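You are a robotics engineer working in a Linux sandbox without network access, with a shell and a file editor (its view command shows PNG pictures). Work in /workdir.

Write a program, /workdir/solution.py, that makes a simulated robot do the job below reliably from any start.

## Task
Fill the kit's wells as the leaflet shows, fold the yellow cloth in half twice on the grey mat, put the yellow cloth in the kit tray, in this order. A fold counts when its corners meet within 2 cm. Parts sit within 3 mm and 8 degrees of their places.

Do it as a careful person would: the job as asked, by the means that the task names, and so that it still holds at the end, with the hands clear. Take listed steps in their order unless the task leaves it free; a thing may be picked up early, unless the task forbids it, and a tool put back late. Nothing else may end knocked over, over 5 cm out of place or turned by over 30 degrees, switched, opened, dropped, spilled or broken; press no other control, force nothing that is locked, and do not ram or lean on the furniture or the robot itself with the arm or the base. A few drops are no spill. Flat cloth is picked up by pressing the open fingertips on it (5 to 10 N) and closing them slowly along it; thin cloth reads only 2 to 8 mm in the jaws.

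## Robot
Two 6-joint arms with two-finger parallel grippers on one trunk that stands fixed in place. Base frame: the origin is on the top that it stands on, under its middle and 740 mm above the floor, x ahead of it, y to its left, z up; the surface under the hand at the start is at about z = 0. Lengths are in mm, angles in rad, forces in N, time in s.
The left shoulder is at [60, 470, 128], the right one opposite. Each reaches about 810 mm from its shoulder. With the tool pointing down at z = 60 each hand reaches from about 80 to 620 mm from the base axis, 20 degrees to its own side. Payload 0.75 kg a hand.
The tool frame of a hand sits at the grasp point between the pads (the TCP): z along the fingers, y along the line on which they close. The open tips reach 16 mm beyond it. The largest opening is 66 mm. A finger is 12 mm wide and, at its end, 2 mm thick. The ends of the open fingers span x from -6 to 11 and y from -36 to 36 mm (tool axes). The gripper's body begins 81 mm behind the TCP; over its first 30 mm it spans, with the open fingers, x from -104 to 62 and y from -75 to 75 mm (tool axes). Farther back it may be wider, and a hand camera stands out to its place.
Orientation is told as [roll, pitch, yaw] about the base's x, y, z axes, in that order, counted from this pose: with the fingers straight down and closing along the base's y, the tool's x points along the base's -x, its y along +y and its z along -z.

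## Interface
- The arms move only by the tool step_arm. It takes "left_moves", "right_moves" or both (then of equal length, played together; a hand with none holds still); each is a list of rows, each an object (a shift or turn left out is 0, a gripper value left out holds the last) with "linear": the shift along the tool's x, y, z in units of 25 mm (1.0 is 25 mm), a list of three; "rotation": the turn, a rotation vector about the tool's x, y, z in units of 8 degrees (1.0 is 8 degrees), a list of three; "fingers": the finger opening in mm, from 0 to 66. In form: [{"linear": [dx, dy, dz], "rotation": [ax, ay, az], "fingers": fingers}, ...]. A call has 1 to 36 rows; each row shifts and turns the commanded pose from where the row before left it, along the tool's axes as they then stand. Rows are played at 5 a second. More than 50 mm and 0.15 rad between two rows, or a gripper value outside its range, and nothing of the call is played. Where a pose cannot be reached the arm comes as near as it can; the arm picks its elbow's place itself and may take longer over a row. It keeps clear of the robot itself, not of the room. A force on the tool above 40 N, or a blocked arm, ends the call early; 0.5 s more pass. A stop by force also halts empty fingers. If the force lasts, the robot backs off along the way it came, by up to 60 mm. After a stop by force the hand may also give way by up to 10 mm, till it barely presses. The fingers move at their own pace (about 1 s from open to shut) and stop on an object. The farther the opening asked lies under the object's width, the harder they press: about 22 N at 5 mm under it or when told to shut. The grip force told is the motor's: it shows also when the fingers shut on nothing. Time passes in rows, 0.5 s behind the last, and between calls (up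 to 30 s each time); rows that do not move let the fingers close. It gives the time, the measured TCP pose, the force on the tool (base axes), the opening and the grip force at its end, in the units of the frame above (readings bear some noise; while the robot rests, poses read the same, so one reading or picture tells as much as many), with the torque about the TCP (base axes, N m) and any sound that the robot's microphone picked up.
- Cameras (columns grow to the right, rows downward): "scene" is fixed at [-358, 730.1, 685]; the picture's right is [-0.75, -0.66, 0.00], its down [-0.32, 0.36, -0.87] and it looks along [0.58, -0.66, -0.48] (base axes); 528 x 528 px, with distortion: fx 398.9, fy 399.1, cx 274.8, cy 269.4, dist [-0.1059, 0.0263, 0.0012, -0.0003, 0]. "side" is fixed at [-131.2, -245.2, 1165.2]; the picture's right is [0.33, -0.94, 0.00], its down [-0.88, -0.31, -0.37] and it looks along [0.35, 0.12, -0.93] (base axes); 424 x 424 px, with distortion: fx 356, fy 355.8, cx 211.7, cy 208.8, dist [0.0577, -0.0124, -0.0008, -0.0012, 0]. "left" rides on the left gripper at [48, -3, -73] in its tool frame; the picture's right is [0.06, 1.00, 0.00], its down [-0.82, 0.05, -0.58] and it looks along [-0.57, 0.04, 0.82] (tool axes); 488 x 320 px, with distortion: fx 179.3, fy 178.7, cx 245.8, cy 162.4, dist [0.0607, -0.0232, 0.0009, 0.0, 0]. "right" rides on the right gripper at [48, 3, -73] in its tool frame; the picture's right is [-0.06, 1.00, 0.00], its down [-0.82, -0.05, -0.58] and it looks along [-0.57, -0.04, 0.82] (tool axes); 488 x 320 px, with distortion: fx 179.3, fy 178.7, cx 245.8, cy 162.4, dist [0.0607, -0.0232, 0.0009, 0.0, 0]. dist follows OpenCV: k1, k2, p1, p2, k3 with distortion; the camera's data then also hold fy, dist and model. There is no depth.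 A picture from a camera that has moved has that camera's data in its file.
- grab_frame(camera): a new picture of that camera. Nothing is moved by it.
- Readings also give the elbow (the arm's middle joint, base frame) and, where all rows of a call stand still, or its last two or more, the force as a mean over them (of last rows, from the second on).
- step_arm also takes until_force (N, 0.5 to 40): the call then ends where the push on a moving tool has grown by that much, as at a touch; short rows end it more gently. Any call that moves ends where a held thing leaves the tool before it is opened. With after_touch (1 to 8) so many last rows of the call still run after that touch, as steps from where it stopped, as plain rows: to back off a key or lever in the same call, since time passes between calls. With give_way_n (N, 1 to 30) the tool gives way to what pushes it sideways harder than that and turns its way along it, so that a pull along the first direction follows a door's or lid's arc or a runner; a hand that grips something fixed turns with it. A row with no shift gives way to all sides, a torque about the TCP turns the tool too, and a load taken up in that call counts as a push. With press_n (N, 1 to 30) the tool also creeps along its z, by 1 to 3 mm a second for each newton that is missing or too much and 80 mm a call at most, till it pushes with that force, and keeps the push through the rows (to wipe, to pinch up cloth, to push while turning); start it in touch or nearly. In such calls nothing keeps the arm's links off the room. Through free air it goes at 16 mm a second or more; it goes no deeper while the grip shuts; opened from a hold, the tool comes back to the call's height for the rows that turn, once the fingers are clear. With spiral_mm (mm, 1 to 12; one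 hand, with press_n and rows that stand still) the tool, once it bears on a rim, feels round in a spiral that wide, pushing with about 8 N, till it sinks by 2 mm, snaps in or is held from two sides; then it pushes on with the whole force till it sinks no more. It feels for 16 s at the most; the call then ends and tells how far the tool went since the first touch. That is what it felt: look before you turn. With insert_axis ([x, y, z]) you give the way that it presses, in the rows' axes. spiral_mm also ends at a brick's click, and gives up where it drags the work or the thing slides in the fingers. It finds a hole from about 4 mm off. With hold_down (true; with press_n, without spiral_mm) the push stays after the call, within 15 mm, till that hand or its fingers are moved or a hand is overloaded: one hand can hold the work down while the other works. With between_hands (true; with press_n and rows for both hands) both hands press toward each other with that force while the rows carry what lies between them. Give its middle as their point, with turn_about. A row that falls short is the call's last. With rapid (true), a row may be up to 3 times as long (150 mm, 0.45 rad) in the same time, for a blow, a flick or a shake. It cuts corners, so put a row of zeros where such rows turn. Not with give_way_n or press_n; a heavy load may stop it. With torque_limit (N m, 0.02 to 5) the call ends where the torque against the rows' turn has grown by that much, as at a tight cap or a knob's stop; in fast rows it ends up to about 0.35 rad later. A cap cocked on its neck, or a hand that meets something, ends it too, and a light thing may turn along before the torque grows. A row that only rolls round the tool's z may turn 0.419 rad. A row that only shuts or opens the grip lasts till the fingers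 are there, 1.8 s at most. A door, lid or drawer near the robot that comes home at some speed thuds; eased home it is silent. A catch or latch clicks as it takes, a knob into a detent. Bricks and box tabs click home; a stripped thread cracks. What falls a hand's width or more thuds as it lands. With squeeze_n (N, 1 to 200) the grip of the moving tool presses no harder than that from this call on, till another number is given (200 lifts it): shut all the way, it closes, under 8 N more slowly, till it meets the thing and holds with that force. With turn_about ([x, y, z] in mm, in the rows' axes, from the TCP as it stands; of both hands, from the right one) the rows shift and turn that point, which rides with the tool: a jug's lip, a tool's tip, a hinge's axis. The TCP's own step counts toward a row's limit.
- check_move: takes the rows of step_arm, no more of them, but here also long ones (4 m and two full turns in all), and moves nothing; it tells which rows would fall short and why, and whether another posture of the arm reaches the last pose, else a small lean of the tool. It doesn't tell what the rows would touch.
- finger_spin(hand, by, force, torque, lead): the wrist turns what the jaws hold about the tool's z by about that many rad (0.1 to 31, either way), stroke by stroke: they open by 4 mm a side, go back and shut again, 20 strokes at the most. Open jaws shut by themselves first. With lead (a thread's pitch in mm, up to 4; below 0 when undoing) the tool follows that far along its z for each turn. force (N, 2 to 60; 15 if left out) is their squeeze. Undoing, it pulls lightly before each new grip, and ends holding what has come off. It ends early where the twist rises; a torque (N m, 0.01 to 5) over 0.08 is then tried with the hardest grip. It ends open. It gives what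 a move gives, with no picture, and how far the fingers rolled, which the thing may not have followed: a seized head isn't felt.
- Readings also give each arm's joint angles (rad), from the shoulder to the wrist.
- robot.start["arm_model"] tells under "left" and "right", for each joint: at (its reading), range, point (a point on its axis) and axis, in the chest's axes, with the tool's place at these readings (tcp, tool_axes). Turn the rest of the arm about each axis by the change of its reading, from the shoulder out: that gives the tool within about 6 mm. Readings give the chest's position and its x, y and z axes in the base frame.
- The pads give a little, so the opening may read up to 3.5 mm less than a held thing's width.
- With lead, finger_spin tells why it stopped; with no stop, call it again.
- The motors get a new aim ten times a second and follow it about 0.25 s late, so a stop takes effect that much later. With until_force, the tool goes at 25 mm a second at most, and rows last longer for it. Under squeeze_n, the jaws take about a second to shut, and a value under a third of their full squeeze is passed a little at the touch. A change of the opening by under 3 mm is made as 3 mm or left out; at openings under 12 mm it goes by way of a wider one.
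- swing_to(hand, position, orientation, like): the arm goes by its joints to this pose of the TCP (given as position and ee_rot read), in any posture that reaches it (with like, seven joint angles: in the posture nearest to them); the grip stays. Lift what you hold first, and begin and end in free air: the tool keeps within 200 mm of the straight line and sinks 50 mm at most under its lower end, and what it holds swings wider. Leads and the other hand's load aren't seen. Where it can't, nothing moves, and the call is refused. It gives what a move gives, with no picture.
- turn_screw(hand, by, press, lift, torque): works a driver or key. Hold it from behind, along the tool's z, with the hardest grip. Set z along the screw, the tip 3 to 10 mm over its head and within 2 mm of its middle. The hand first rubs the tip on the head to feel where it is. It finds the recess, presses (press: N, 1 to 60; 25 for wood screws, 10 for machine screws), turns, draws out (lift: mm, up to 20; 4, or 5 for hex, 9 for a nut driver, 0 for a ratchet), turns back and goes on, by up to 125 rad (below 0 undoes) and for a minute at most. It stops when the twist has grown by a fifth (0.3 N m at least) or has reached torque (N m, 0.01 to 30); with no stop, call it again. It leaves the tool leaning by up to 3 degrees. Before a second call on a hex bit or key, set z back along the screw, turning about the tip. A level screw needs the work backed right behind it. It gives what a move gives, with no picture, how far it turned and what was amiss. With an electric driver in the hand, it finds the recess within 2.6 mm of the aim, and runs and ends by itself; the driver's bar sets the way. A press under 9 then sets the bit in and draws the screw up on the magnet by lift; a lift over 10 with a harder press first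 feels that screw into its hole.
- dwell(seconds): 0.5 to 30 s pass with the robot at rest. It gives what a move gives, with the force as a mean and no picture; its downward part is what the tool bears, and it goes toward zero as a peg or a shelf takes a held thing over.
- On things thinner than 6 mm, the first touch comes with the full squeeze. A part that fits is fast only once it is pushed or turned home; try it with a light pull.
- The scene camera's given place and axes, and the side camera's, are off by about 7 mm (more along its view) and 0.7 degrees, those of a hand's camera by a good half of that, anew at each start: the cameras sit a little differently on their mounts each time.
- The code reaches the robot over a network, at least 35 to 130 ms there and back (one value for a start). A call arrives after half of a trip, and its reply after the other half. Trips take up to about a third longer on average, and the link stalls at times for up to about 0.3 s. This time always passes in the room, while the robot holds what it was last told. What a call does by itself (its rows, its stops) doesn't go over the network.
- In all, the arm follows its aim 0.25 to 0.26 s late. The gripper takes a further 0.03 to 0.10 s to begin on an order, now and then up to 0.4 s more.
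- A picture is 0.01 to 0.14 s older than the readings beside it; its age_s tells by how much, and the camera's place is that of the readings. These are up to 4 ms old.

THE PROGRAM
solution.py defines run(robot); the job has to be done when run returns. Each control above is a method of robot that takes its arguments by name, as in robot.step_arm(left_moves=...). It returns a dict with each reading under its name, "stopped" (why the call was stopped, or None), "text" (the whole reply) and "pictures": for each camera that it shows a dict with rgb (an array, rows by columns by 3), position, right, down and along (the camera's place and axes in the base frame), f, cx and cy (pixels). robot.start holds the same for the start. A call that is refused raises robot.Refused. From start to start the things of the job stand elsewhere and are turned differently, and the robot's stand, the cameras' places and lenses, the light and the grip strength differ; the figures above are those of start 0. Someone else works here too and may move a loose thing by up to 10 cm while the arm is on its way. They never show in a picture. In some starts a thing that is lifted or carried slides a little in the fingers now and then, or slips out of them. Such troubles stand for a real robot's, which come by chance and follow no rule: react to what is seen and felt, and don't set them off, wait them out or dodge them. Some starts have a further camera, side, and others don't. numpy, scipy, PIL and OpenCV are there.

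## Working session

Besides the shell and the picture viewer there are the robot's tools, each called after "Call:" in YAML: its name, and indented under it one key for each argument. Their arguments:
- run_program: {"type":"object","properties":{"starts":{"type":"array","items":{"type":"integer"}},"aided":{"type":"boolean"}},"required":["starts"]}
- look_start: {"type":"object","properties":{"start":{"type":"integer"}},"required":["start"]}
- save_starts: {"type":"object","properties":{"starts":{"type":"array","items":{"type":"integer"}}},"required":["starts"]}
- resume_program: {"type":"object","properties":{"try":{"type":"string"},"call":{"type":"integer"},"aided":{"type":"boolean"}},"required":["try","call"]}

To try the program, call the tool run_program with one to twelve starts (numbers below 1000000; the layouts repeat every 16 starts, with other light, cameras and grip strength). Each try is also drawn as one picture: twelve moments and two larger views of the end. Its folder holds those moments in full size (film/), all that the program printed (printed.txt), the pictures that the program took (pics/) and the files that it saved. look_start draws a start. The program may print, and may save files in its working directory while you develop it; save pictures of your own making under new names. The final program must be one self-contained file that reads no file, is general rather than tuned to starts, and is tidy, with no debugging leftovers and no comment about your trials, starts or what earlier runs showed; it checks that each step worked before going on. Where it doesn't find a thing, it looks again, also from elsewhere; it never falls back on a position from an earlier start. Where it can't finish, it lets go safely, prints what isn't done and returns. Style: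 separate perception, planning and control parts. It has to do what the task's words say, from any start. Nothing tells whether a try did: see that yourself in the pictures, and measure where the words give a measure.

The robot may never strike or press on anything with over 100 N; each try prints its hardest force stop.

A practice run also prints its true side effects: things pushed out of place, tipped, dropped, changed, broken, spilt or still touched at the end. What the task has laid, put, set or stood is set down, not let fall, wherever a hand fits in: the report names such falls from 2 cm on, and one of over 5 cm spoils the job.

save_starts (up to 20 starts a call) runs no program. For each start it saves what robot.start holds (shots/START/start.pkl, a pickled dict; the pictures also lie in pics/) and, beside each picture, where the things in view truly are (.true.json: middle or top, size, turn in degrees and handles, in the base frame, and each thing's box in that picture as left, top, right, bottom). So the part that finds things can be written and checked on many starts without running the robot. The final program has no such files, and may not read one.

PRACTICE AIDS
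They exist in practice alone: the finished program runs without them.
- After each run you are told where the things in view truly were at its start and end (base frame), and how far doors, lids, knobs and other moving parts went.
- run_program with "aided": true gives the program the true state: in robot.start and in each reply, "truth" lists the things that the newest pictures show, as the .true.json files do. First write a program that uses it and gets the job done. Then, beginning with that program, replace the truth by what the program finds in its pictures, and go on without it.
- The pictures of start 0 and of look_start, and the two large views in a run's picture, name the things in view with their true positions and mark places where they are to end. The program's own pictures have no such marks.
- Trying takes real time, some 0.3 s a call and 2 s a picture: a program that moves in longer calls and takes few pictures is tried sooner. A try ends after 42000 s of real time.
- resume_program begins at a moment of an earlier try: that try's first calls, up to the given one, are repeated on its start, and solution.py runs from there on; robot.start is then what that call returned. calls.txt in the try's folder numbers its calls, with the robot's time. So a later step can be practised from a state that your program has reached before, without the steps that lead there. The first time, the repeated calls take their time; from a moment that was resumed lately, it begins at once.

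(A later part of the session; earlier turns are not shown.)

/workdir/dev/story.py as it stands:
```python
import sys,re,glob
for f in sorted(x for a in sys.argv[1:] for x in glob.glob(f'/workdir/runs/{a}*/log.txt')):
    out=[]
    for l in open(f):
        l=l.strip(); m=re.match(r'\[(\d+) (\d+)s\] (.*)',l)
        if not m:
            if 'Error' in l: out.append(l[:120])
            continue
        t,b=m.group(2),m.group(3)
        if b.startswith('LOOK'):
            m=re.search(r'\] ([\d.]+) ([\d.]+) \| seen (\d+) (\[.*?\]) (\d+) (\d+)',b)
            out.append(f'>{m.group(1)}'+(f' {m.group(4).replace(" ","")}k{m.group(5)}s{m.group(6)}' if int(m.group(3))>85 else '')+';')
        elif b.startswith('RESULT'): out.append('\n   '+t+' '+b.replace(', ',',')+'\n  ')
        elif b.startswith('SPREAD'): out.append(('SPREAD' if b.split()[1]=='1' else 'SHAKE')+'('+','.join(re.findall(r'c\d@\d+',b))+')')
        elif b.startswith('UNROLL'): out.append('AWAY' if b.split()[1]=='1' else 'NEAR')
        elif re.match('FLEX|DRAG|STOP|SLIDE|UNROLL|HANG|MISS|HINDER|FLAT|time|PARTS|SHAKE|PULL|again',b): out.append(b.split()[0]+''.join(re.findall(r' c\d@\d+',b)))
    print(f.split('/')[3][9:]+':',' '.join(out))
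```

```bash
cd /workdir && python3 dev/story.py 035 | grep -v '^ *$' | sed -E 's/ quad.*//' | cut -c1-330; for f in runs/035_start*/log.txt; do echo $f | cut -c10-17; grep -E "TRIAL|undone|lead|STOP|no plan|spoilt" $f | sed -E 's/np.float64//g; s/^\[[0-9]+ //; s/[(),]//g' | tr -d "'" | cut -c1-150; done
```

```text
100: >0.31; PULL c3@3 >0.78; PULL c1@2 >0.94 [287,297,292,266]k5s36; PULL c3@4 >0.97 [283,294,300,288]k2s5; PULL c1@1 >0.99 [294,291,290,294]k3s2; FLAT >0.52; 
   301 RESULT1 pairs [9,9,291,294,295,298] C [[-133,148,3],[-127,-146,12],[-128,-143,4],[-125,152,2]] sides [148.9,299.9,147.5,300.8] 0.6 4.2
   >0.51; 
   409 RESULT1b pairs [10,23,277,280,288,290] C [[-149,135,3],[-141,-141,11],[-133,-144,5],[-128,146,2]] sides [146.9,296.7,147.9,290.7] 3.0 8.8
   STOP >0.33; 
   456 RESULT2 pairs [14,34,41,58,88,98] C [[-119,-74,1],[-140,-20,1],[-162,14,1],[-167,1,1]] sides [127.3,144.7,189.1,218.8] 29.3 34.7
101: >0.23; PULL c3@4 >0.58; PULL c1@1 >0.7; SPREAD(c2@90,c3@5) MISSED >0.71; PULL c3@10 >0.79; SHAKE(c0@3,c1@1) >0.9 [257,294,264,293]k1s27; AWAY >0.99 [294,293,297,288]k1s5; FLAT >0.51; 
   382 RESULT1 pairs [2,7,294,295,297,299] C [[-133,143,4],[-122,-152,6],[-122,-151,4],[-128,147,1]] sides [145.6,294.3,148.7,300.4] 1.5 4.9
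   >0.49; 
   482 RESULT1b pairs [3,18,257,259,272,274] C [[-148,104,1],[-125,-153,5],[-127,-151,4],[-138,120,3]] sides [146.8,297.1,144.5,277.7] 6.1 7.5
   >0.29; 
   534 RESULT2 pairs [2,9,48,50,56,58] C [[-132,-59,2],[-125,-65,1],[-155,-15,1],[-154,-16,1]] sides [161.5,141.6,161.2,167.3] 9.7 16.8
102: >0.26; PULL c3@3 >0.6; PULL c1@3 >0.72; PULL c2@125 >0.82; SHAKE(c3@3,c0@4) >0.9 [266,293,261,294]k1s7; AWAY >1.0 [295,292,295,291]k0s3; FLAT >1.0 [295,291,295,291]k0s3; FLAT >1.0 [295,291,295,291]k0s3; FLAT >1.0 [295,292,295,291]k0s3;
103: >0.31; PULL c3@4 >0.68; PULL c1@2 >0.93 [302,296,259,285]k12s19; SPREAD(c2@3,c3@3) >0.9 [260,291,267,296]k1s17; NEAR >1.0 [294,293,297,292]k0s3; FLAT >0.52; 
   330 RESULT1 pairs [3,7,296,296,298,298] C [[-134,150,3],[-133,-146,9],[-130,-148,3],[-131,150,1]] sides [148.3,292.6,147.2,298.0] 1.6 3.7
   STOP >0.5; 
   399 RESULT1b pairs [10,22,273,278,290,295] C [[-135,140,3],[-148,-133,7],[-134,-150,3],[-126,144,1]] sides [146.9,291.5,147.8,296.2] 2.5 9.6
   >0.32; 
   446 RESULT2 pairs [24,110,139,146,150,158] C [[-135,-63,2],[-115,-77,1],[-63,64,1],[-172,71,3]] sides [147.2,136.6,171.4,217.8] 27.4 35.9
104: >0.26; PULL c3@3 >0.58; PULL c1@2 >0.74; PULL c2@91 >0.79; PULL c0@3 >0.82; PULL c2@89 >0.83; SHAKE(c0@3,c1@2) >0.91 [265,295,277,294]k2s20; AWAY >1.0 [296,294,296,292]k0s2; FLAT >0.52; 
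   390 RESULT1 pairs [3,3,296,297,298,299] C [[-123,145,3],[-115,-152,6],[-116,-154,4],[-121,144,1]] sides [146.3,292.2,146.8,299.6] 1.9 4.7
105: >0.25; PULL c3@3 >0.76; PULL c1@37 >0.93 [305,297,264,274]k14s14; SPREAD(c1@1,c2@4) >0.92 [288,296,257,294]k1s10; NEAR >1.0 [294,290,298,293]k1s4; FLAT >0.51; 
   340 RESULT1 pairs [7,11,293,294,299,300] C [[-123,-153,9],[-119,-147,1],[-127,147,2],[-133,145,5]] sides [145.6,291.2,147.9,301.3] 2.5 4.9
   >0.27; 
   385 RESULT2 pairs [5,6,9,13,15,15] C [[-123,-73,1],[-133,-62,3],[-136,-67,5],[-134,-71,7]] sides [150.5,148.7,151.3,148.0] 0.3 2.7
   >0.27; 
   420 RESULT3 pairs [3,5,8,8,8,9] C [[-138,-62,5],[-140,-53,8],[-140,-57,11],[-139,-59,13]] sides [147.6,148.0,150.5,150.5] 1.0 2.2
106: STOP again >0.23; PULL c3@5 >0.53; PULL c1@1 >0.75; PULL c3@3 >0.87; SHAKE(c0@3,c1@1) >0.88 [266,295,264,292]k2s13; AWAY >1.0 [294,293,298,291]k0s4; FLAT >0.52; 
   360 RESULT1 pairs [1,5,296,296,297,297] C [[-134,145,3],[-127,-151,5],[-127,-151,4],[-130,146,1]] sides [147.3,295.2,148.4,297.3] 1.2 4.0
96: >0.34; PULL c3@2 >0.79; PULL c1@2 >0.92 [311,293,242,295]k16s35; SHAKE(c1@4,c2@4) HINDERED >0.92 [311,296,244,296]k16s18; SHAKE(c1@2,c2@4) >0.92 [265,293,267,296]k1s10; AWAY >1.0 [294,290,298,291]k0s4; FLAT >0.51; 
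   372 RESULT1 pairs [7,11,292,293,298,299] C [[-126,152,1],[-132,146,9],[-124,-147,8],[-126,-146,1]] sides [148.2,293.0,143.0,300.9] 1.9 7.7
   >0.27; 
   422 RESULT2 pairs [7,12,14,16,20,22] C [[-137,-64,1],[-132,-67,13],[-118,-75,1],[-130,-66,1]] sides [152.8,148.7,151.6,152.1] 1.9 8.8
   >0.27; 
   458 RESULT3 pairs [5,9,9,10,14,14] C [[-149,-51,8],[-144,-52,16],[-140,-61,5],[-145,-54,6]] sides [152.0,147.3,152.4,156.1] 1.7 7.1
97: >0.26; PULL c3@4 >0.63; PULL c1@2 >0.88; PULL c2@69 >0.91 [233,304,305,287]k3s20; SHAKE(c3@3,c0@3) >0.9 [266,294,268,295]k1s11; AWAY >1.0 [295,293,296,293]k0s5; FLAT STOP >0.52; 
   342 RESULT1 pairs [3,7,293,294,299,300] C [[-126,-152,3],[-127,-150,1],[-131,148,4],[-134,143,7]] sides [146.4,292.9,148.6,301.3] 2.0 4.9
   >0.49; 
   455 RESULT1b pairs [2,11,270,270,279,279] C [[-129,-140,2],[-130,-140,1],[-138,139,3],[-145,130,2]] sides [147.0,288.0,148.0,282.0] 4.2 4.5
   >0.31; 
   505 RESULT2 pairs [7,29,88,93,109,114] C [[-129,-63,1],[-154,26,1],[-180,39,1],[-134,-59,4]] sides [144.2,135.7,172.1,193.1] 26.2 40.1
98: >0.26; PULL c3@3 >0.58; PULL c1@1 >0.77; PULL c3@3 >0.85; SHAKE(c0@2,c1@2) >0.89 [282,297,250,292]k7s18; AWAY >0.94 [300,294,260,288]k9s10; NEAR >0.93 [292,294,260,286]k7s7; AWAY >0.98 [298,295,284,287]k3s8; PULL c0@5 >0.97 [291,296,281,293]k2s4; PULL c2@2 >0.99 [292,296,289,293]k2s5; FLAT >0.52; 
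   467 RESULT1 pairs [4,4,295,296,298,299] C [[-133,149,2],[-129,-146,7],[-130,-150,5],[-129,149,1]] sides [146.8,297.4,148.3,300.1] 1.7 3.2
   STOP STOP STOP
99: >0.24; PULL c3@3 >0.69; PULL c1@45 >0.9 [286,298,294,243]k11s8; SPREAD(c2@3,c3@3) >0.89 [259,293,267,293]k0s4; NEAR >0.95 [288,292,275,292]k0s5; AWAY >0.95 [305,294,262,291]k0s8; NEAR >0.99 [295,291,296,293]k0s12; PULL c2@2 >1.0 [301,296,284,292]k0s7; PULL c3@11 >1.0 [291,298,294,293]k1s11; PULL c1@1 >1.0 [297,296,293,295]k1
start100
326s] TRIAL row3 A spans 294 295 259 269 261 272 [l 9 2.0 r 8 5.5] lifted [l 14.1 2.0 r 12.9 5.1]
350s] undone 282 292 [6 14 282 283 292 292]
371s] TRIAL row-4 B spans 282 292 260 282 254 284 [l 15 5.9] lifted [l 16.9 2.0 r 220.2 65.9]
378s] undone 274 289 [12 17 274 280 284 289]
395s] TRIAL row6 C spans 274 289 254 284 260 288 [l 15 5.5] lifted [l 13.4 2.0 r 220.3 65.9]
403s] undone 277 290 [10 23 277 280 288 290]
403s] spoilt
413s] STOP stopped in row 12 left hand: the force on the tool passed its limit at 40 N the readings are from after the stop hand on the other arm; the
433s] TRIAL row0 A spans 277 290 263 277 260 277 [r 6 4.7 l 10 4.7] lifted [l 18.2 2.0 r 14.0 4.3]
start101
402s] lead 292 295
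420s] TRIAL row3 D spans 295 297 261 272 261 272 [l 8 3.1] lifted [l 14.1 1.7 r 8.9 4.8]
427s] undone 273 286 [2 18 272 273 286 287]
448s] TRIAL row-4 C spans 273 286 249 259 244 256 [l 14 4.8] lifted [l 12.9 4.8 r 209.2 66.0]
455s] undone 267 277 [3 14 265 267 277 279]
455s] no plan 6 E
468s] TRIAL row-7 A spans 267 277 248 259 234 249 [l 7 8.2] lifted [l 15.1 1.7 r 209.1 66.0]
475s] undone 259 272 [3 18 257 259 272 274]
510s] TRIAL row0 A spans 259 272 256 272 255 272 [r 6 3.4 l 12 3.7] lifted [l 16.7 2.7 r 13.4 3.4]
start102
start103
336s] STOP stopped left hand: the arm was blocked arm near the other arm; the commanded pose is now the measured one
344s] lead 292 293
359s] TRIAL row3 D spans 296 298 262 281 261 282 [l 9 2.9] lifted [l 15.6 2.9 r 10.2 2.9]
366s] undone 277 294 [9 14 277 283 288 294]
386s] TRIAL row-4 A spans 277 294 258 294 256 294 [l 5 2.5] lifted [l 16.1 2.5 r 215.8 65.9]
393s] undone 273 295 [10 22 273 278 290 295]
393s] spoilt
423s] TRIAL row0 B spans 273 295 243 271 245 273 [r 17 2.2 l 12 4.0] lifted [l 16.1 2.2 r 8.0 2.2]
start104
start105
361s] TRIAL row0 A spans 299 294 261 262 257 259 [r 10 3.6 l 9 3.2] lifted [l 16.0 3.2 r 13.8 3.6]
start106
136s] STOP stopped in row 6 right hand: the held thing left the tool; the commanded pose is now the measured one
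start96/
398s] TRIAL row0 A spans 293 298 257 266 255 264 [r 11 6.7 l 7 4.6] lifted [l 18.2 4.3 r 9.7 3.5]
start97/
311s] STOP stopped in row 2 left hand: the held thing left the tool; the commanded pose is now the measured one
362s] lead 288 295
378s] TRIAL row3 D spans 294 299 248 263 246 262 [l 10 4.3] lifted [l 14.1 4.2 r 10.2 3.0]
396s] undone 274 287 [2 16 273 274 287 288]
416s] TRIAL row-4 C spans 274 287 245 260 242 258 [l 15 4.8] lifted [l 14.9 4.6 r 208.5 66.0]
424s] undone 271 281 [1 11 270 271 281 282]
424s] no plan 6 E
441s] TRIAL row-7 A spans 271 281 246 262 248 262 [l 10 3.2] lifted [l 15.1 3.0 r 208.8 66.0]
448s] undone 270 279 [2 11 270 270 279 279]
481s] TRIAL row0 A spans 270 279 255 268 255 267 [l 12 4.0 r 8 4.6] lifted [l 15.0 2.7 r 15.6 4.3]
start98/
473s] STOP stopped left hand: the arm was blocked hand on the other arm; the commanded pose is now the measured one
474s] STOP stopped in row 1 left hand: the arm was blocked hand on the other arm; the commanded pose is now the measured one
475s] STOP stopped in row 3 left hand: the arm was blocked hand on the other arm; the commanded pose is now the measured one
start99/
```

```bash
cd /workdir && wc -l src/*.py dev/*.py && ls exps runs | tail -40
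```

```text
   246 src/10_geometry.py
    55 src/20_parts.py
   221 src/30_views.py
   185 src/35_scene.py
   119 src/40_find_parts.py
   147 src/45_find_cloth.py
   225 src/50_paths.py
   384 src/55_cloth_plans.py
   251 src/60_control.py
    35 src/80_job.py
   125 src/82_kit.py
   183 src/84_cloth.py
    51 dev/an.py
    27 dev/ana.py
    13 dev/bench.py
     2 dev/build.py
    14 dev/calall.py
     9 dev/calls.py
    55 dev/cl.py
    22 dev/dry.py
     8 dev/e2.py
     6 dev/ed.py
    63 dev/errfit.py
    55 dev/f2.py
    42 dev/fingerfit.py
    20 dev/fr.py
    32 dev/harness.py
    82 dev/lib.py
    35 dev/mock.py
    10 dev/moved.py
    23 dev/offs.py
    11 dev/opts.py
    20 dev/orth.py
    13 dev/outl.py
    33 dev/pinches.py
    20 dev/plans.py
    15 dev/post.py
    49 dev/proffit.py
  2180 dev/prog.py
    27 dev/pulls.py
    36 dev/ridge.py
    16 dev/scn.py
    39 dev/show.py
    12 dev/snaps.py
    25 dev/stiff.py
    17 dev/story.py
    32 dev/trayba.py
    76 dev/trayfit.py
    13 dev/zoom.py
  5379 total
032_start67
032_start68
032_start69
032_start70
032_start71
032_start72
032_start73
033_start74
033_start75
033_start76
033_start77
033_start78
033_start79
033_start80
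033_start81
033_start82
033_start83
033_start84
034_start85
034_start86
034_start87
034_start88
034_start89
034_start90
034_start91
034_start92
034_start93
034_start94
034_start95
035_start100
035_start101
035_start102
035_start103
035_start104
035_start105
035_start106
035_start96
035_start97
035_start98
035_start99
```

```bash
cd /workdir && cat src/55_cloth_plans.py
```

```text
# ======================================================================================
# Planning: sweeps with the cloth
# ======================================================================================

# How a hand may lean: about the line on which its fingers close, and toward the inner finger.
PINCH_LEANS = grid([0, -7, 7, -14, 14, -21, 21, -28, 28], [0]) * DEG
FREE_LEANS = np.r_[grid([0, -7, 7, -14, 14, -21, 21, -28, 28, -38, 38, -50, 50], [0]), grid([0, -14, 14, -28, 28, -42, 42], [-18, 18]),
                   grid([0, -20, 20, -38, 38], [-38, 38])] * DEG
HOVER = 90.0
RELEASE_GAP, DRAW_OFF = 13.0, 24.0
IMPOSSIBLE = -500


class P_:
    gap = 42
    height = 6
    gap1, inset1, height1 = 44, 20, 7
    gap2, inset2, inset2open, lean2, height2, press2 = 44, 14, 8, 20, 9, 6
    stow_at, stow_gap, stow_z, stow_height, stow_lift = 124, 38, 5.5, 10, 58
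    unroll, swerve = 65, 27
    rounds = 14


@dataclass
class Stop:
    """A place that the fingertips pass and the way from them in which the inner finger lies.

    The hand may turn from that way by play.  If a slant is given, the fingers point inward by just that angle;
    if outward is, the hand leans that way by at least the sine that is its length, and its camera is on that side.
    """
    point: np.ndarray
    inner: np.ndarray
    play: float = 0.0
    slant: float = None
    outward: np.ndarray = None


@dataclass
class Sweep:
    """The tool poses of one hand from its pinch to its release; side is that of the inner finger along the tool's y."""
    poses: list
    surfaces: list
    side: int
    gap: float
    merit: float


def rate(room, ease=1.0):
    """What it costs to have this little room round an arm, and this little ease in its joints."""
    return room - 16 + 30 * np.minimum(ease - 0.3, 0) - 1e3 * ((room < 2) | (ease < 0.04))


class Choices:
    """All ways in which a hand can stand at each of its stops, and how good they are by room and reach."""

    def __init__(self, arm, scene, stops, gap, side):
        self.side, self.gap, self.stages = side, gap, []
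        for stop in stops:
            body = tips = hand_points(gap if stop is stops[0] else 8)
            if stop is stops[-1] and self.stages:
                body = np.r_[body, hand_points(RELEASE_GAP + 5)[::2] - side * DRAW_OFF * Y]
            leans = FREE_LEANS if self.stages and stop.slant is None else PINCH_LEANS - [0, stop.slant or 0]
            stances = np.array([(*lean, turn) for lean in leans for turn in {0, -stop.play, stop.play}])
            yaw = bearing(side * stop.inner) - np.pi / 2
            poses = [tool_pose(stop.point, yaw + turn, pitch, -side * toward) * Pose(-TIP) for pitch, toward, turn in stances]
            poses = [pose.shifted(max(0.1 - pose(tips)[:, 2].min(), 0) * Z) for pose in poses]
            joints = np.array([arm.joints(pose) for pose in poses])
            ease = np.array([arm.margin(q) for q in joints])
            if stop.outward is not None:
                ease -= [(pose.R[:, 2] + stop.outward) @ stop.outward > 0 or pose.R[:, 0] @ stop.outward < 0 for pose in poses]
            kept = np.flatnonzero(ease >= min(0.04, ease.max()))
            poses, surfaces = [poses[index] for index in kept], np.float32([arm.surfaces(q, body) for q in joints[kept]])
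            merit = rate(self.room(scene, surfaces), ease[kept]) - 5 * norm(stances[kept] * [1, 1.5, 3])
            if not self.stages:
                above = [arm.joints(pose.shifted(HOVER * Z)) for pose in poses]
                merit += rate(self.room(scene, np.array([arm.surfaces(q, body) for q in above])), np.array([arm.margin(q) for q in above])) / 2
                merit -= 20 * stances[kept, 0] ** 2
            good = np.argsort(-merit)[:40]
            self.stages.append(([poses[index] for index in good], joints[kept][good], surfaces[good], merit[good], stances[kept, 0][good]))

    @staticmethod
    def room(scene, surfaces):
        return room_for(scene, np.maximum(surfaces[:, 0], [-np.inf, -np.inf, 0]))

    def best(self, stiffness, others=None):
        """The best sweep, if twisting the cloth costs stiffness and the other arm has these surfaces at the stops."""
        totals, trails, last = np.zeros(1), [[]], None
        for index, (_, joints, surfaces, merit, pitches) in enumerate(self.stages):
            if others is not None:
                merit = merit + rate(room_beside(others[index], surfaces))
            table = totals[:, None] + merit
            if last is not None:
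                steps = abs(last[0][:, None] - joints)[..., 3:].max(-1)
                table = table - 6 * steps - 1e3 * (steps > 2.6) - stiffness * abs(last[1][:, None] - pitches)
            totals, trails, last = table.max(0), [trails[before] + [choice] for choice, before in enumerate(table.argmax(0))], (joints, pitches)
        chosen = list(zip(self.stages, trails[totals.argmax()]))
        return Sweep([stage[0][choice] for stage, choice in chosen], [stage[2][choice] for stage, choice in chosen],
                     self.side, self.gap, totals.max())


def merit_of(sweeps):
    return sum(sweep.merit for sweep in sweeps.values())


def best_sweeps(arms, scene, stops, gap, stiffness):
    """The best way to take one hand, or both together, through their stops, leaning as room and reach need."""
    choices = {name: [Choices(arms[name], scene, own, gap, side) for side in (1, -1)] for name, own in stops.items()}

    def best(name, others=None):
        return max((choice.best(stiffness, others) for choice in choices[name]), key=lambda sweep: sweep.merit)

    alone = {name: best(name) for name in stops}
    if len(stops) == 1 or merit_of(alone) < IMPOSSIBLE:
        return alone
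    plans = []
    for first, second in itertools.permutations(stops):
        plan = {first: best(first, [[stop.point + np.outer(np.arange(0, 240, 20), Z)] * 2 for stop in stops[second]])}
        for name, other in ((second, first), (first, second), (second, first)):
            plan[name] = best(name, plan[other].surfaces)
        plans.append(plan)
    return max(plans, key=merit_of)


def is_clear_between(arms, scene, sweeps):
    """Whether there is room and reach on the legs from stop to stop too."""
    paths = joint_paths(arms, {name: sweep.poses for name, sweep in sweeps.items()}, 200)
    surfaces = {name: np.array([arms[name].surfaces(q, hand_points(8)) for q in path]) for name, path in paths.items()}
    if len(sweeps) == 2 and min(room_beside(*pair) for pair in zip(*surfaces.values())) <= 0:
        return False
    return all(Choices.room(scene, surfaces[name]).min() > 0 and min(map(arms[name].margin, path)) > -0.1 for name, path in paths.items())


def plan_sweeps(arms, scene, stops, gap, stiffness=0.0):
    """The sweeps through the stops; None if there is no room or reach for them."""
    for part in ({name: own[:1] for name, own in stops.items()}, stops):
        sweeps = best_sweeps(arms, scene, part, gap, stiffness)
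        if merit_of(sweeps) < IMPOSSIBLE:
            return None
    if not is_clear_between(arms, scene, sweeps):
        LOG("not clear between")
        return None
    return sweeps


# ======================================================================================
# Planning: spreading the cloth
# ======================================================================================

def turning(start, end, share):
    return heading(bearing(start) + share * wrap(bearing(end) - bearing(start)))


def place_for_square(scene):
    """Where on the mat the cloth can be spread, with room for the hands beyond its far edge."""
    far_edge = grid([132], np.linspace(-170, 170, 12), [5])
    squares = [placed(x, 165, 0) for x in range(255, 210, -5)]
    return next((square for square in squares if room_for(scene, square(far_edge)) > 10), squares[-1])


def pull_options(outline, scene, square, last):
    """Corners and shifts to draw them outward by, those first that take up most slack and leave the cloth nearest to its place."""
    corners, options = outline.outer_corners(), []
    for index, corner in enumerate(corners):
        others = np.roll([other.tip for other in corners], -index, 0)[1:]
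        spans, full = norm(corner.tip - others), (CLOTH_SIDE - 4) * np.sqrt([1, 2, 1])
        ways = unit(np.linspace(unit(corner.tip - others[0]), unit(corner.tip - others[2]), 9))
        for shift in (ways[:, None] * np.arange(30, 340, 15)[:, None]).reshape(-1, 3):
            goal = corner.tip + shift
            drawn = norm(goal - others)
            tips = np.r_[[goal], goal + np.minimum(drawn, full)[:, None] * unit(others - goal)]
            taken_up = np.minimum(drawn - spans, np.maximum(np.minimum(4 * (full - spans - 6), 1.2 * (full - spans) + 30), 0))
            merit = taken_up @ [1, 0.5, 1] * (0.6 + 0.4 * corner.merit) * (0.4 if norm(corner.tip - last) < 60 else 1)
            (x, y, _), middle = square.inverse()([goal, tips.mean(0)])
            merit -= norm(middle * [1, 0.6, 0]) ** 2 / 60 + (abs(x) - 0.75 * abs(y)) ** 2 / 80 + 0.05 * norm(shift)
            if x < 146 and y < 222:
                options.append((merit, corner, shift, tips))
    for _, corner, shift, tips in sorted(options, key=lambda option: -option[0]):
        trail = np.r_[np.linspace(tips, np.roll(tips, 1, 0), 12).reshape(-1, 3), np.linspace(corner.tip, tips[0], 12)]
        if room_for(scene, trail + 6 * Z) > 6 and (abs(scene.mat.inverse()(tips[0])) <= MAT_HALF + 1).all():
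            yield corner, shift


def plan_pulls(arms, scene, outline, square, last):
    """Sweeps with which a fingertip draws a corner outward over the table, the best first."""
    for corner, shift in itertools.islice(pull_options(outline, scene, square, last), 0, 90, 3):
        point = outline.foothold(corner.tip, corner.inward, 12)
        for name, yaw in itertools.product(arms if point is not None else (), np.array([0, 90, 45, -45]) * DEG):
            sweeps = plan_sweeps(arms, scene, {name: [Stop(place, heading(yaw), slant=0) for place in (point, point + shift)]}, 0, 20)
            if sweeps:
                LOG("PULL", name, corner.tip, shift, WHICH(corner), round(norm(point - corner.tip)))
                yield "pull", sweeps
                break


def edge_options(outline, creased):
    """Pairs of corners to lift the cloth by, anticlockwise, those first that are likeliest to be the ends of one of its edges.

    Each comes with whether that is sure, which it isn't near the creased places.
    """
    corners, options = outline.corners(), []
    merits = {corner: corner.merit * all(norm((corner.tip - place)[:2]) > 70 for place in creased) for corner in corners}
    for first, second in itertools.permutations(corners, 2):
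        edge, way = outline.edge(first, second), unit(second.tip - first.tip)
        if len(edge) <= len(outline.points) / 2 and 225 < norm(second.tip - first.tip) < 345:
            passed = max([c.merit for c in corners if 0 < (c.place - first.place) % len(outline.points) < len(edge) + 30], default=0)
            bow = abs(np.cross(edge - first.tip, way)[:, 2]).max()
            straight, whole = np.exp(-(bow / 30) ** 2), np.exp(-((norm(np.diff(edge, axis=0)).sum() - CLOTH_SIDE) / 30) ** 2)
            sure = min(merits[first], merits[second]) > 0.45 + 0.2 * way[1] and bow < 24 and whole > 0.5
            options.append((merits[first] + merits[second] + straight + whole - 0.5 * passed + sure * (3 - way[1] / 2), first, second, sure))
    return [option[1:] for option in sorted(options, key=lambda option: -option[0])]


def spread_stops(pinches, place):
    """Stops that lift the cloth till it hangs from both hands, and lay it out along a frame's x, with the held edge tucked in at its origin."""
    way = np.sign(place.R[0, 0])
    ends = np.array([pinches[name].point for name in ("right", "left")])
    across, half, stops = unit(ends[1] - ends[0]), norm(ends[1] - ends[0]) / 2, {}
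    inner = np.sign(pinches["left"].inner @ np.cross(across, Z)) * way * place.R[:, 0]
    path = [(-268, 300), (-258, 240), (-215, 218), (-113, 105), (-40, 25), (0, P_.height)]
    for name, side in (("right", -1), ("left", 1)):
        pinch = pinches[name]
        halfway = (ends.mean(0) + place(path[0][0] * X)) / 2 + side * (half - 3) * turning(across, way * place.R[:, 1], 0.5)
        stops[name] = [pinch, Stop(pinch.point - side * 3 * across + 70 * Z, pinch.inner, 20 * DEG),
                       Stop(halfway + 220 * Z, turning(pinch.inner, inner, 0.5), 20 * DEG)]
        stops[name] += [Stop(place([x, way * side * half, z]), inner) for x, z in path]
    return stops


def plan_spread(arms, scene, outline, square, first, second):
    """The sweeps that spread the cloth by a pair of corners, away from the robot or toward it; None if there are none."""
    inner = np.cross(Z, unit(second.tip - first.tip))
    points = [outline.foothold(corner.tip, inner, P_.gap) for corner in (first, second)]
    if any(point is None for point in points) or norm(points[0] - points[1]) < 190:
        return None
    options = [("spread away", ("right", "left"), placed(103, 0, 0))]
    options += [("spread near", ("left", "right"), placed(x, y, np.pi)) for x, y in ((-155, 40), (-145, 30), (-130, 30), (-120, 10))]
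    for kind, names, place in options:
        pinches = {name: Stop(point, inner) for name, point in zip(names, points)}
        sweeps = unit(pinches["left"].point - pinches["right"].point)[1] > -0.2 and plan_sweeps(
            arms, scene, spread_stops(pinches, square * place), P_.gap)
        if sweeps:
            LOG("SPREAD", 1 if "away" in kind else -1, place.p, round(merit_of(sweeps)), names, [(c.tip[:2], WHICH(c)) for c in (first, second)],
                [np.round(s.poses[-1].R[:2, 2] * 100) for s in sweeps.values()])
            return kind, sweeps
    return None


def plan_unroll(arms, scene, outline, way):
    """The sweep with which fingertips draw the spread cloth away (way 1) or near (-1), so that a tuck in the trailing edge rolls out."""
    edge, _ = line_across(*outline.quad(way * X)[1:3])
    for shift in grid([P_.unroll, 50], [0, 20, -20, 40, -40, 60, -60], [0]) @ edge.R.T:
        border = outline.points[::10] + shift
        if room_for(scene, border + 3 * Z) > 4 and (abs(scene.mat.inverse()(border)) <= MAT_HALF + 1).all():
            sweeps = plan_sweeps(arms, scene, {"left": [Stop(edge(-25 * X) + step, edge.R[:, 1]) for step in (0, shift)]}, 60, 20)
            if sweeps:
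                LOG("UNROLL", way, shift)
                return "slide away" if way > 0 else "slide near", sweeps
    return None


def in_a_row(made, kind):
    return len(list(itertools.takewhile(lambda move: move.startswith(kind), made[::-1])))


def opening_moves(arms, scene, outline, square, left_at, made):
    """Ways to open the cloth further, the best first, each as its kind and its sweeps.

    made lists the kinds of move so far, and left_at is where the fingers last let go.
    """
    pulled, slid, share = in_a_row(made, "pull"), in_a_row(made, "slide"), outline.area / CLOTH_SIDE ** 2
    if (in_a_row(made, "spread") and share > 0.75) or (0 < slid < 3 and share < 0.95):
        way = 1 if made[-1].endswith("near") else -1
        yield from filter(None, (plan_unroll(arms, scene, outline, sign * way) for sign in (1, -1)))
    pulls = plan_pulls(arms, scene, outline, square, left_at[-1] if pulled else np.inf)
    if len(made) < 2 or (share > 0.9 and pulled < 4):
        yield from itertools.islice(pulls, 1)
    for first, second, sure in edge_options(outline, [] if pulled or slid else left_at)[:5] if share > 0.4 else []:
        if sure or pulled >= 5:
            yield from filter(None, [plan_spread(arms, scene, outline, square, first, second)])
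    yield from pulls


# ======================================================================================
# Planning: folding the cloth
# ======================================================================================

def laying_stops(line, spots, hang, laid, height, swerve=0.0):
    """Stops that pinch the cloth at spots along a frame's y, lift it till it hangs, and lay it down behind another frame.

    Its free end brushes the table in passing and so trails flat, and the rest comes down drawn tight.
    With a swerve the left hand starts farther back, turned by that angle about the right one, and so brushes longer.
    """
    stops = {}
    for name, y in spots.items():
        slack = y - np.sign(y)
        stops[name] = [Stop(line(y * Y), -line.R[:, 0]), Stop(line([0, slack, hang + 20]), -line.R[:, 0])]
        for x, z, turn in ((-hang - 45, hang + 22, swerve), (-hang - 25, hang - 4, swerve), (-hang + 20, hang - 16, 0), (-22, 26, 0), (0, height, 0)):
            frame = laid * placed(x, spots["right"], turn)
            stops[name].append(Stop(frame([0, slack - spots["right"], z]), -frame.R[:, 0], slant=0 if z < 30 else None))
    return stops


def line_across(start, end):
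    """A frame midway between two points with its y toward the second, and half their distance."""
    return placed(*(start + end)[:2] / 2, bearing(np.cross(end - start, Z))), norm(end - start) / 2


def first_plan(arms, scene, options, gap):
    """The sweeps for the first of some sets of stops that has any."""
    sweeps = next(filter(None, (plan_sweeps(arms, scene, stops, gap, 20) for stops in options)), None)
    LOG("PLAN", sweeps and (round(merit_of(sweeps)), {n: (s.poses[-1](TIP), np.round(s.poses[0].R[:, 2] * 100), np.round(s.poses[-1].R[:, 2] * 100), s.side) for n, s in sweeps.items()}))
    return sweeps


def plan_first_fold(arms, scene, outline):
    """The sweeps that pinch the flat cloth at both ends of its middle line, so that its halves hang together, and lay it down so."""
    tips = outline.quad(X)
    line, half = line_across(*(tips[[0, 3]] + tips[[1, 2]]) / 2)
    spots = {"right": P_.inset1 - half, "left": half - P_.inset1}
    places = [placed(x, y, -37 * DEG) * Pose(50 * X) for x, y in ((210, 112), (212, 124), (198, 112), (200, 126), (225, 124))]
    return first_plan(arms, scene, (laying_stops(line, spots, 155 - P_.gap1 / 2, laid, P_.height1) for laid in places), P_.gap1)


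def gate_of(scene):
    """A frame in the gap between the mast and the nearest part in its well, with its x on the way into the tray's bay."""
    part = min(PARTS, key=lambda part: norm(scene.tray(part.well.p)))
    well = at_height(scene.tray(part.well.p), 0)
    return line_across(ROBOT_FOOTPRINTS[0][2] * unit(well), well - part.radius * unit(well))[0]


def plan_second_fold(arms, scene, outline):
    """The sweeps that pinch both layers of the strip at the ends of its middle line, and lay it down facing the gate.

    At the open side the hand leans outward, so that the lower ends of its fingertips bear hard on the edges of both layers.
    """
    tips = outline.quad(gate_of(scene).R[:, 0])
    line, half = line_across(*(tips[[0, 3]] + tips[[1, 2]]) / 2)
    ends = line.inverse()(outline.points)
    edge = np.median(ends[(abs(abs(ends[:, 0]) - P_.gap2 / 2) < 12) & (ends[:, 1] < 0), 1])
    LOG("edge", edge + half, "width", half - edge)
    spots = {"right": half - P_.inset2, "left": edge + P_.inset2open}

    def stops_at(laid):
        stops = laying_stops(line, spots, 155 - P_.gap2 / 2, laid, P_.height2, -P_.swerve * DEG)
        stops["left"][0].outward = -np.sin(P_.lean2 * DEG) * line.R[:, 1]
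        return stops
    places = [placed(x, y, yaw * DEG) for x, y, yaw in ((182, 58, -128), (190, 55, -135), (172, 72, -135), (195, 70, -128), (172, 58, -150))]
    return first_plan(arms, scene, map(stops_at, places), P_.gap2)


def plan_stow(arms, scene, outline, deeper=0):
    """The sweep that takes the folded cloth by its raised fold and draws it low over the rim into the tray's bay, so that it never hangs."""
    gate = gate_of(scene)
    tips = outline.quad(gate.R[:, 0])
    back, edge = (tips[0] + tips[3]) / 2, line_across(*tips[1:3])[0]
    point = edge([edge.inverse()(back)[0] + P_.stow_at + (P_.stow_gap - deeper) / 2, 0, 0 if deeper else P_.stow_z])
    pinch = Stop(point, -edge.R[:, 0], slant=0)
    stops = [pinch, Stop(pinch.point + edge.R @ [5, 0, 25], pinch.inner)]
    stops += [Stop(gate([x, 0, z]), -gate.R[:, 0]) for x, z in ((-25, P_.stow_lift - 5), (40, P_.stow_lift))]
    stops += [Stop(scene.tray(point), scene.tray.R @ heading(turn * DEG), slant=slant) for point, turn, slant in
              (((-42, 55, P_.stow_lift), 75, None), ((-38, -10, 48), 90, None), ((-34, -42, 30), 90, 0), ((-32, -62, TRAY_FLOOR + P_.stow_height), 90, 0))]
    return first_plan(arms, scene, [{"right": stops}], P_.stow_gap + deeper)


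def cloth_lookouts(arm, spot, spread):
    """Tool poses from which a hand's camera sees the table round a spot, strip by strip, from as nearly above as it can."""
    toward = np.sign(arm.shoulder[1])
    poses = []
    for x, y in np.array([(-0.45, 0.95), (0.45, 0.3), (-0.45, -0.3), (0.45, -0.95)]) * [spread, toward * spread]:
        target = at_height(spot, 0) + [x, y, 0]
        options = (gaze(arm, target + [0, toward * 70, height] + back * unit((arm.shoulder - target) * [1, 1, 0]), target, -toward * 90 * DEG)
                   for back in (0, 40, -40, 80, -80, 120, 170, 230, 300) for height in (330, 290))
        poses += itertools.islice((pose for pose in options if arm.margin(arm.joints(pose)) > 0.06), 1)
    return poses


def gaze(arm, eye, spot, yaw):
    """A tool pose with the camera at eye that has a spot in the part of its picture that the fingers leave free."""
    level = tool_pose([0, 0, 0], yaw).R
    sight, wanted = level @ unit([-0.25, 0, 1]), unit(spot - eye)
    R = rotation(unit(np.cross(sight, wanted)) * np.arccos(sight @ wanted)) @ level
    return Pose(eye - R @ arm.mount.p, R)
```

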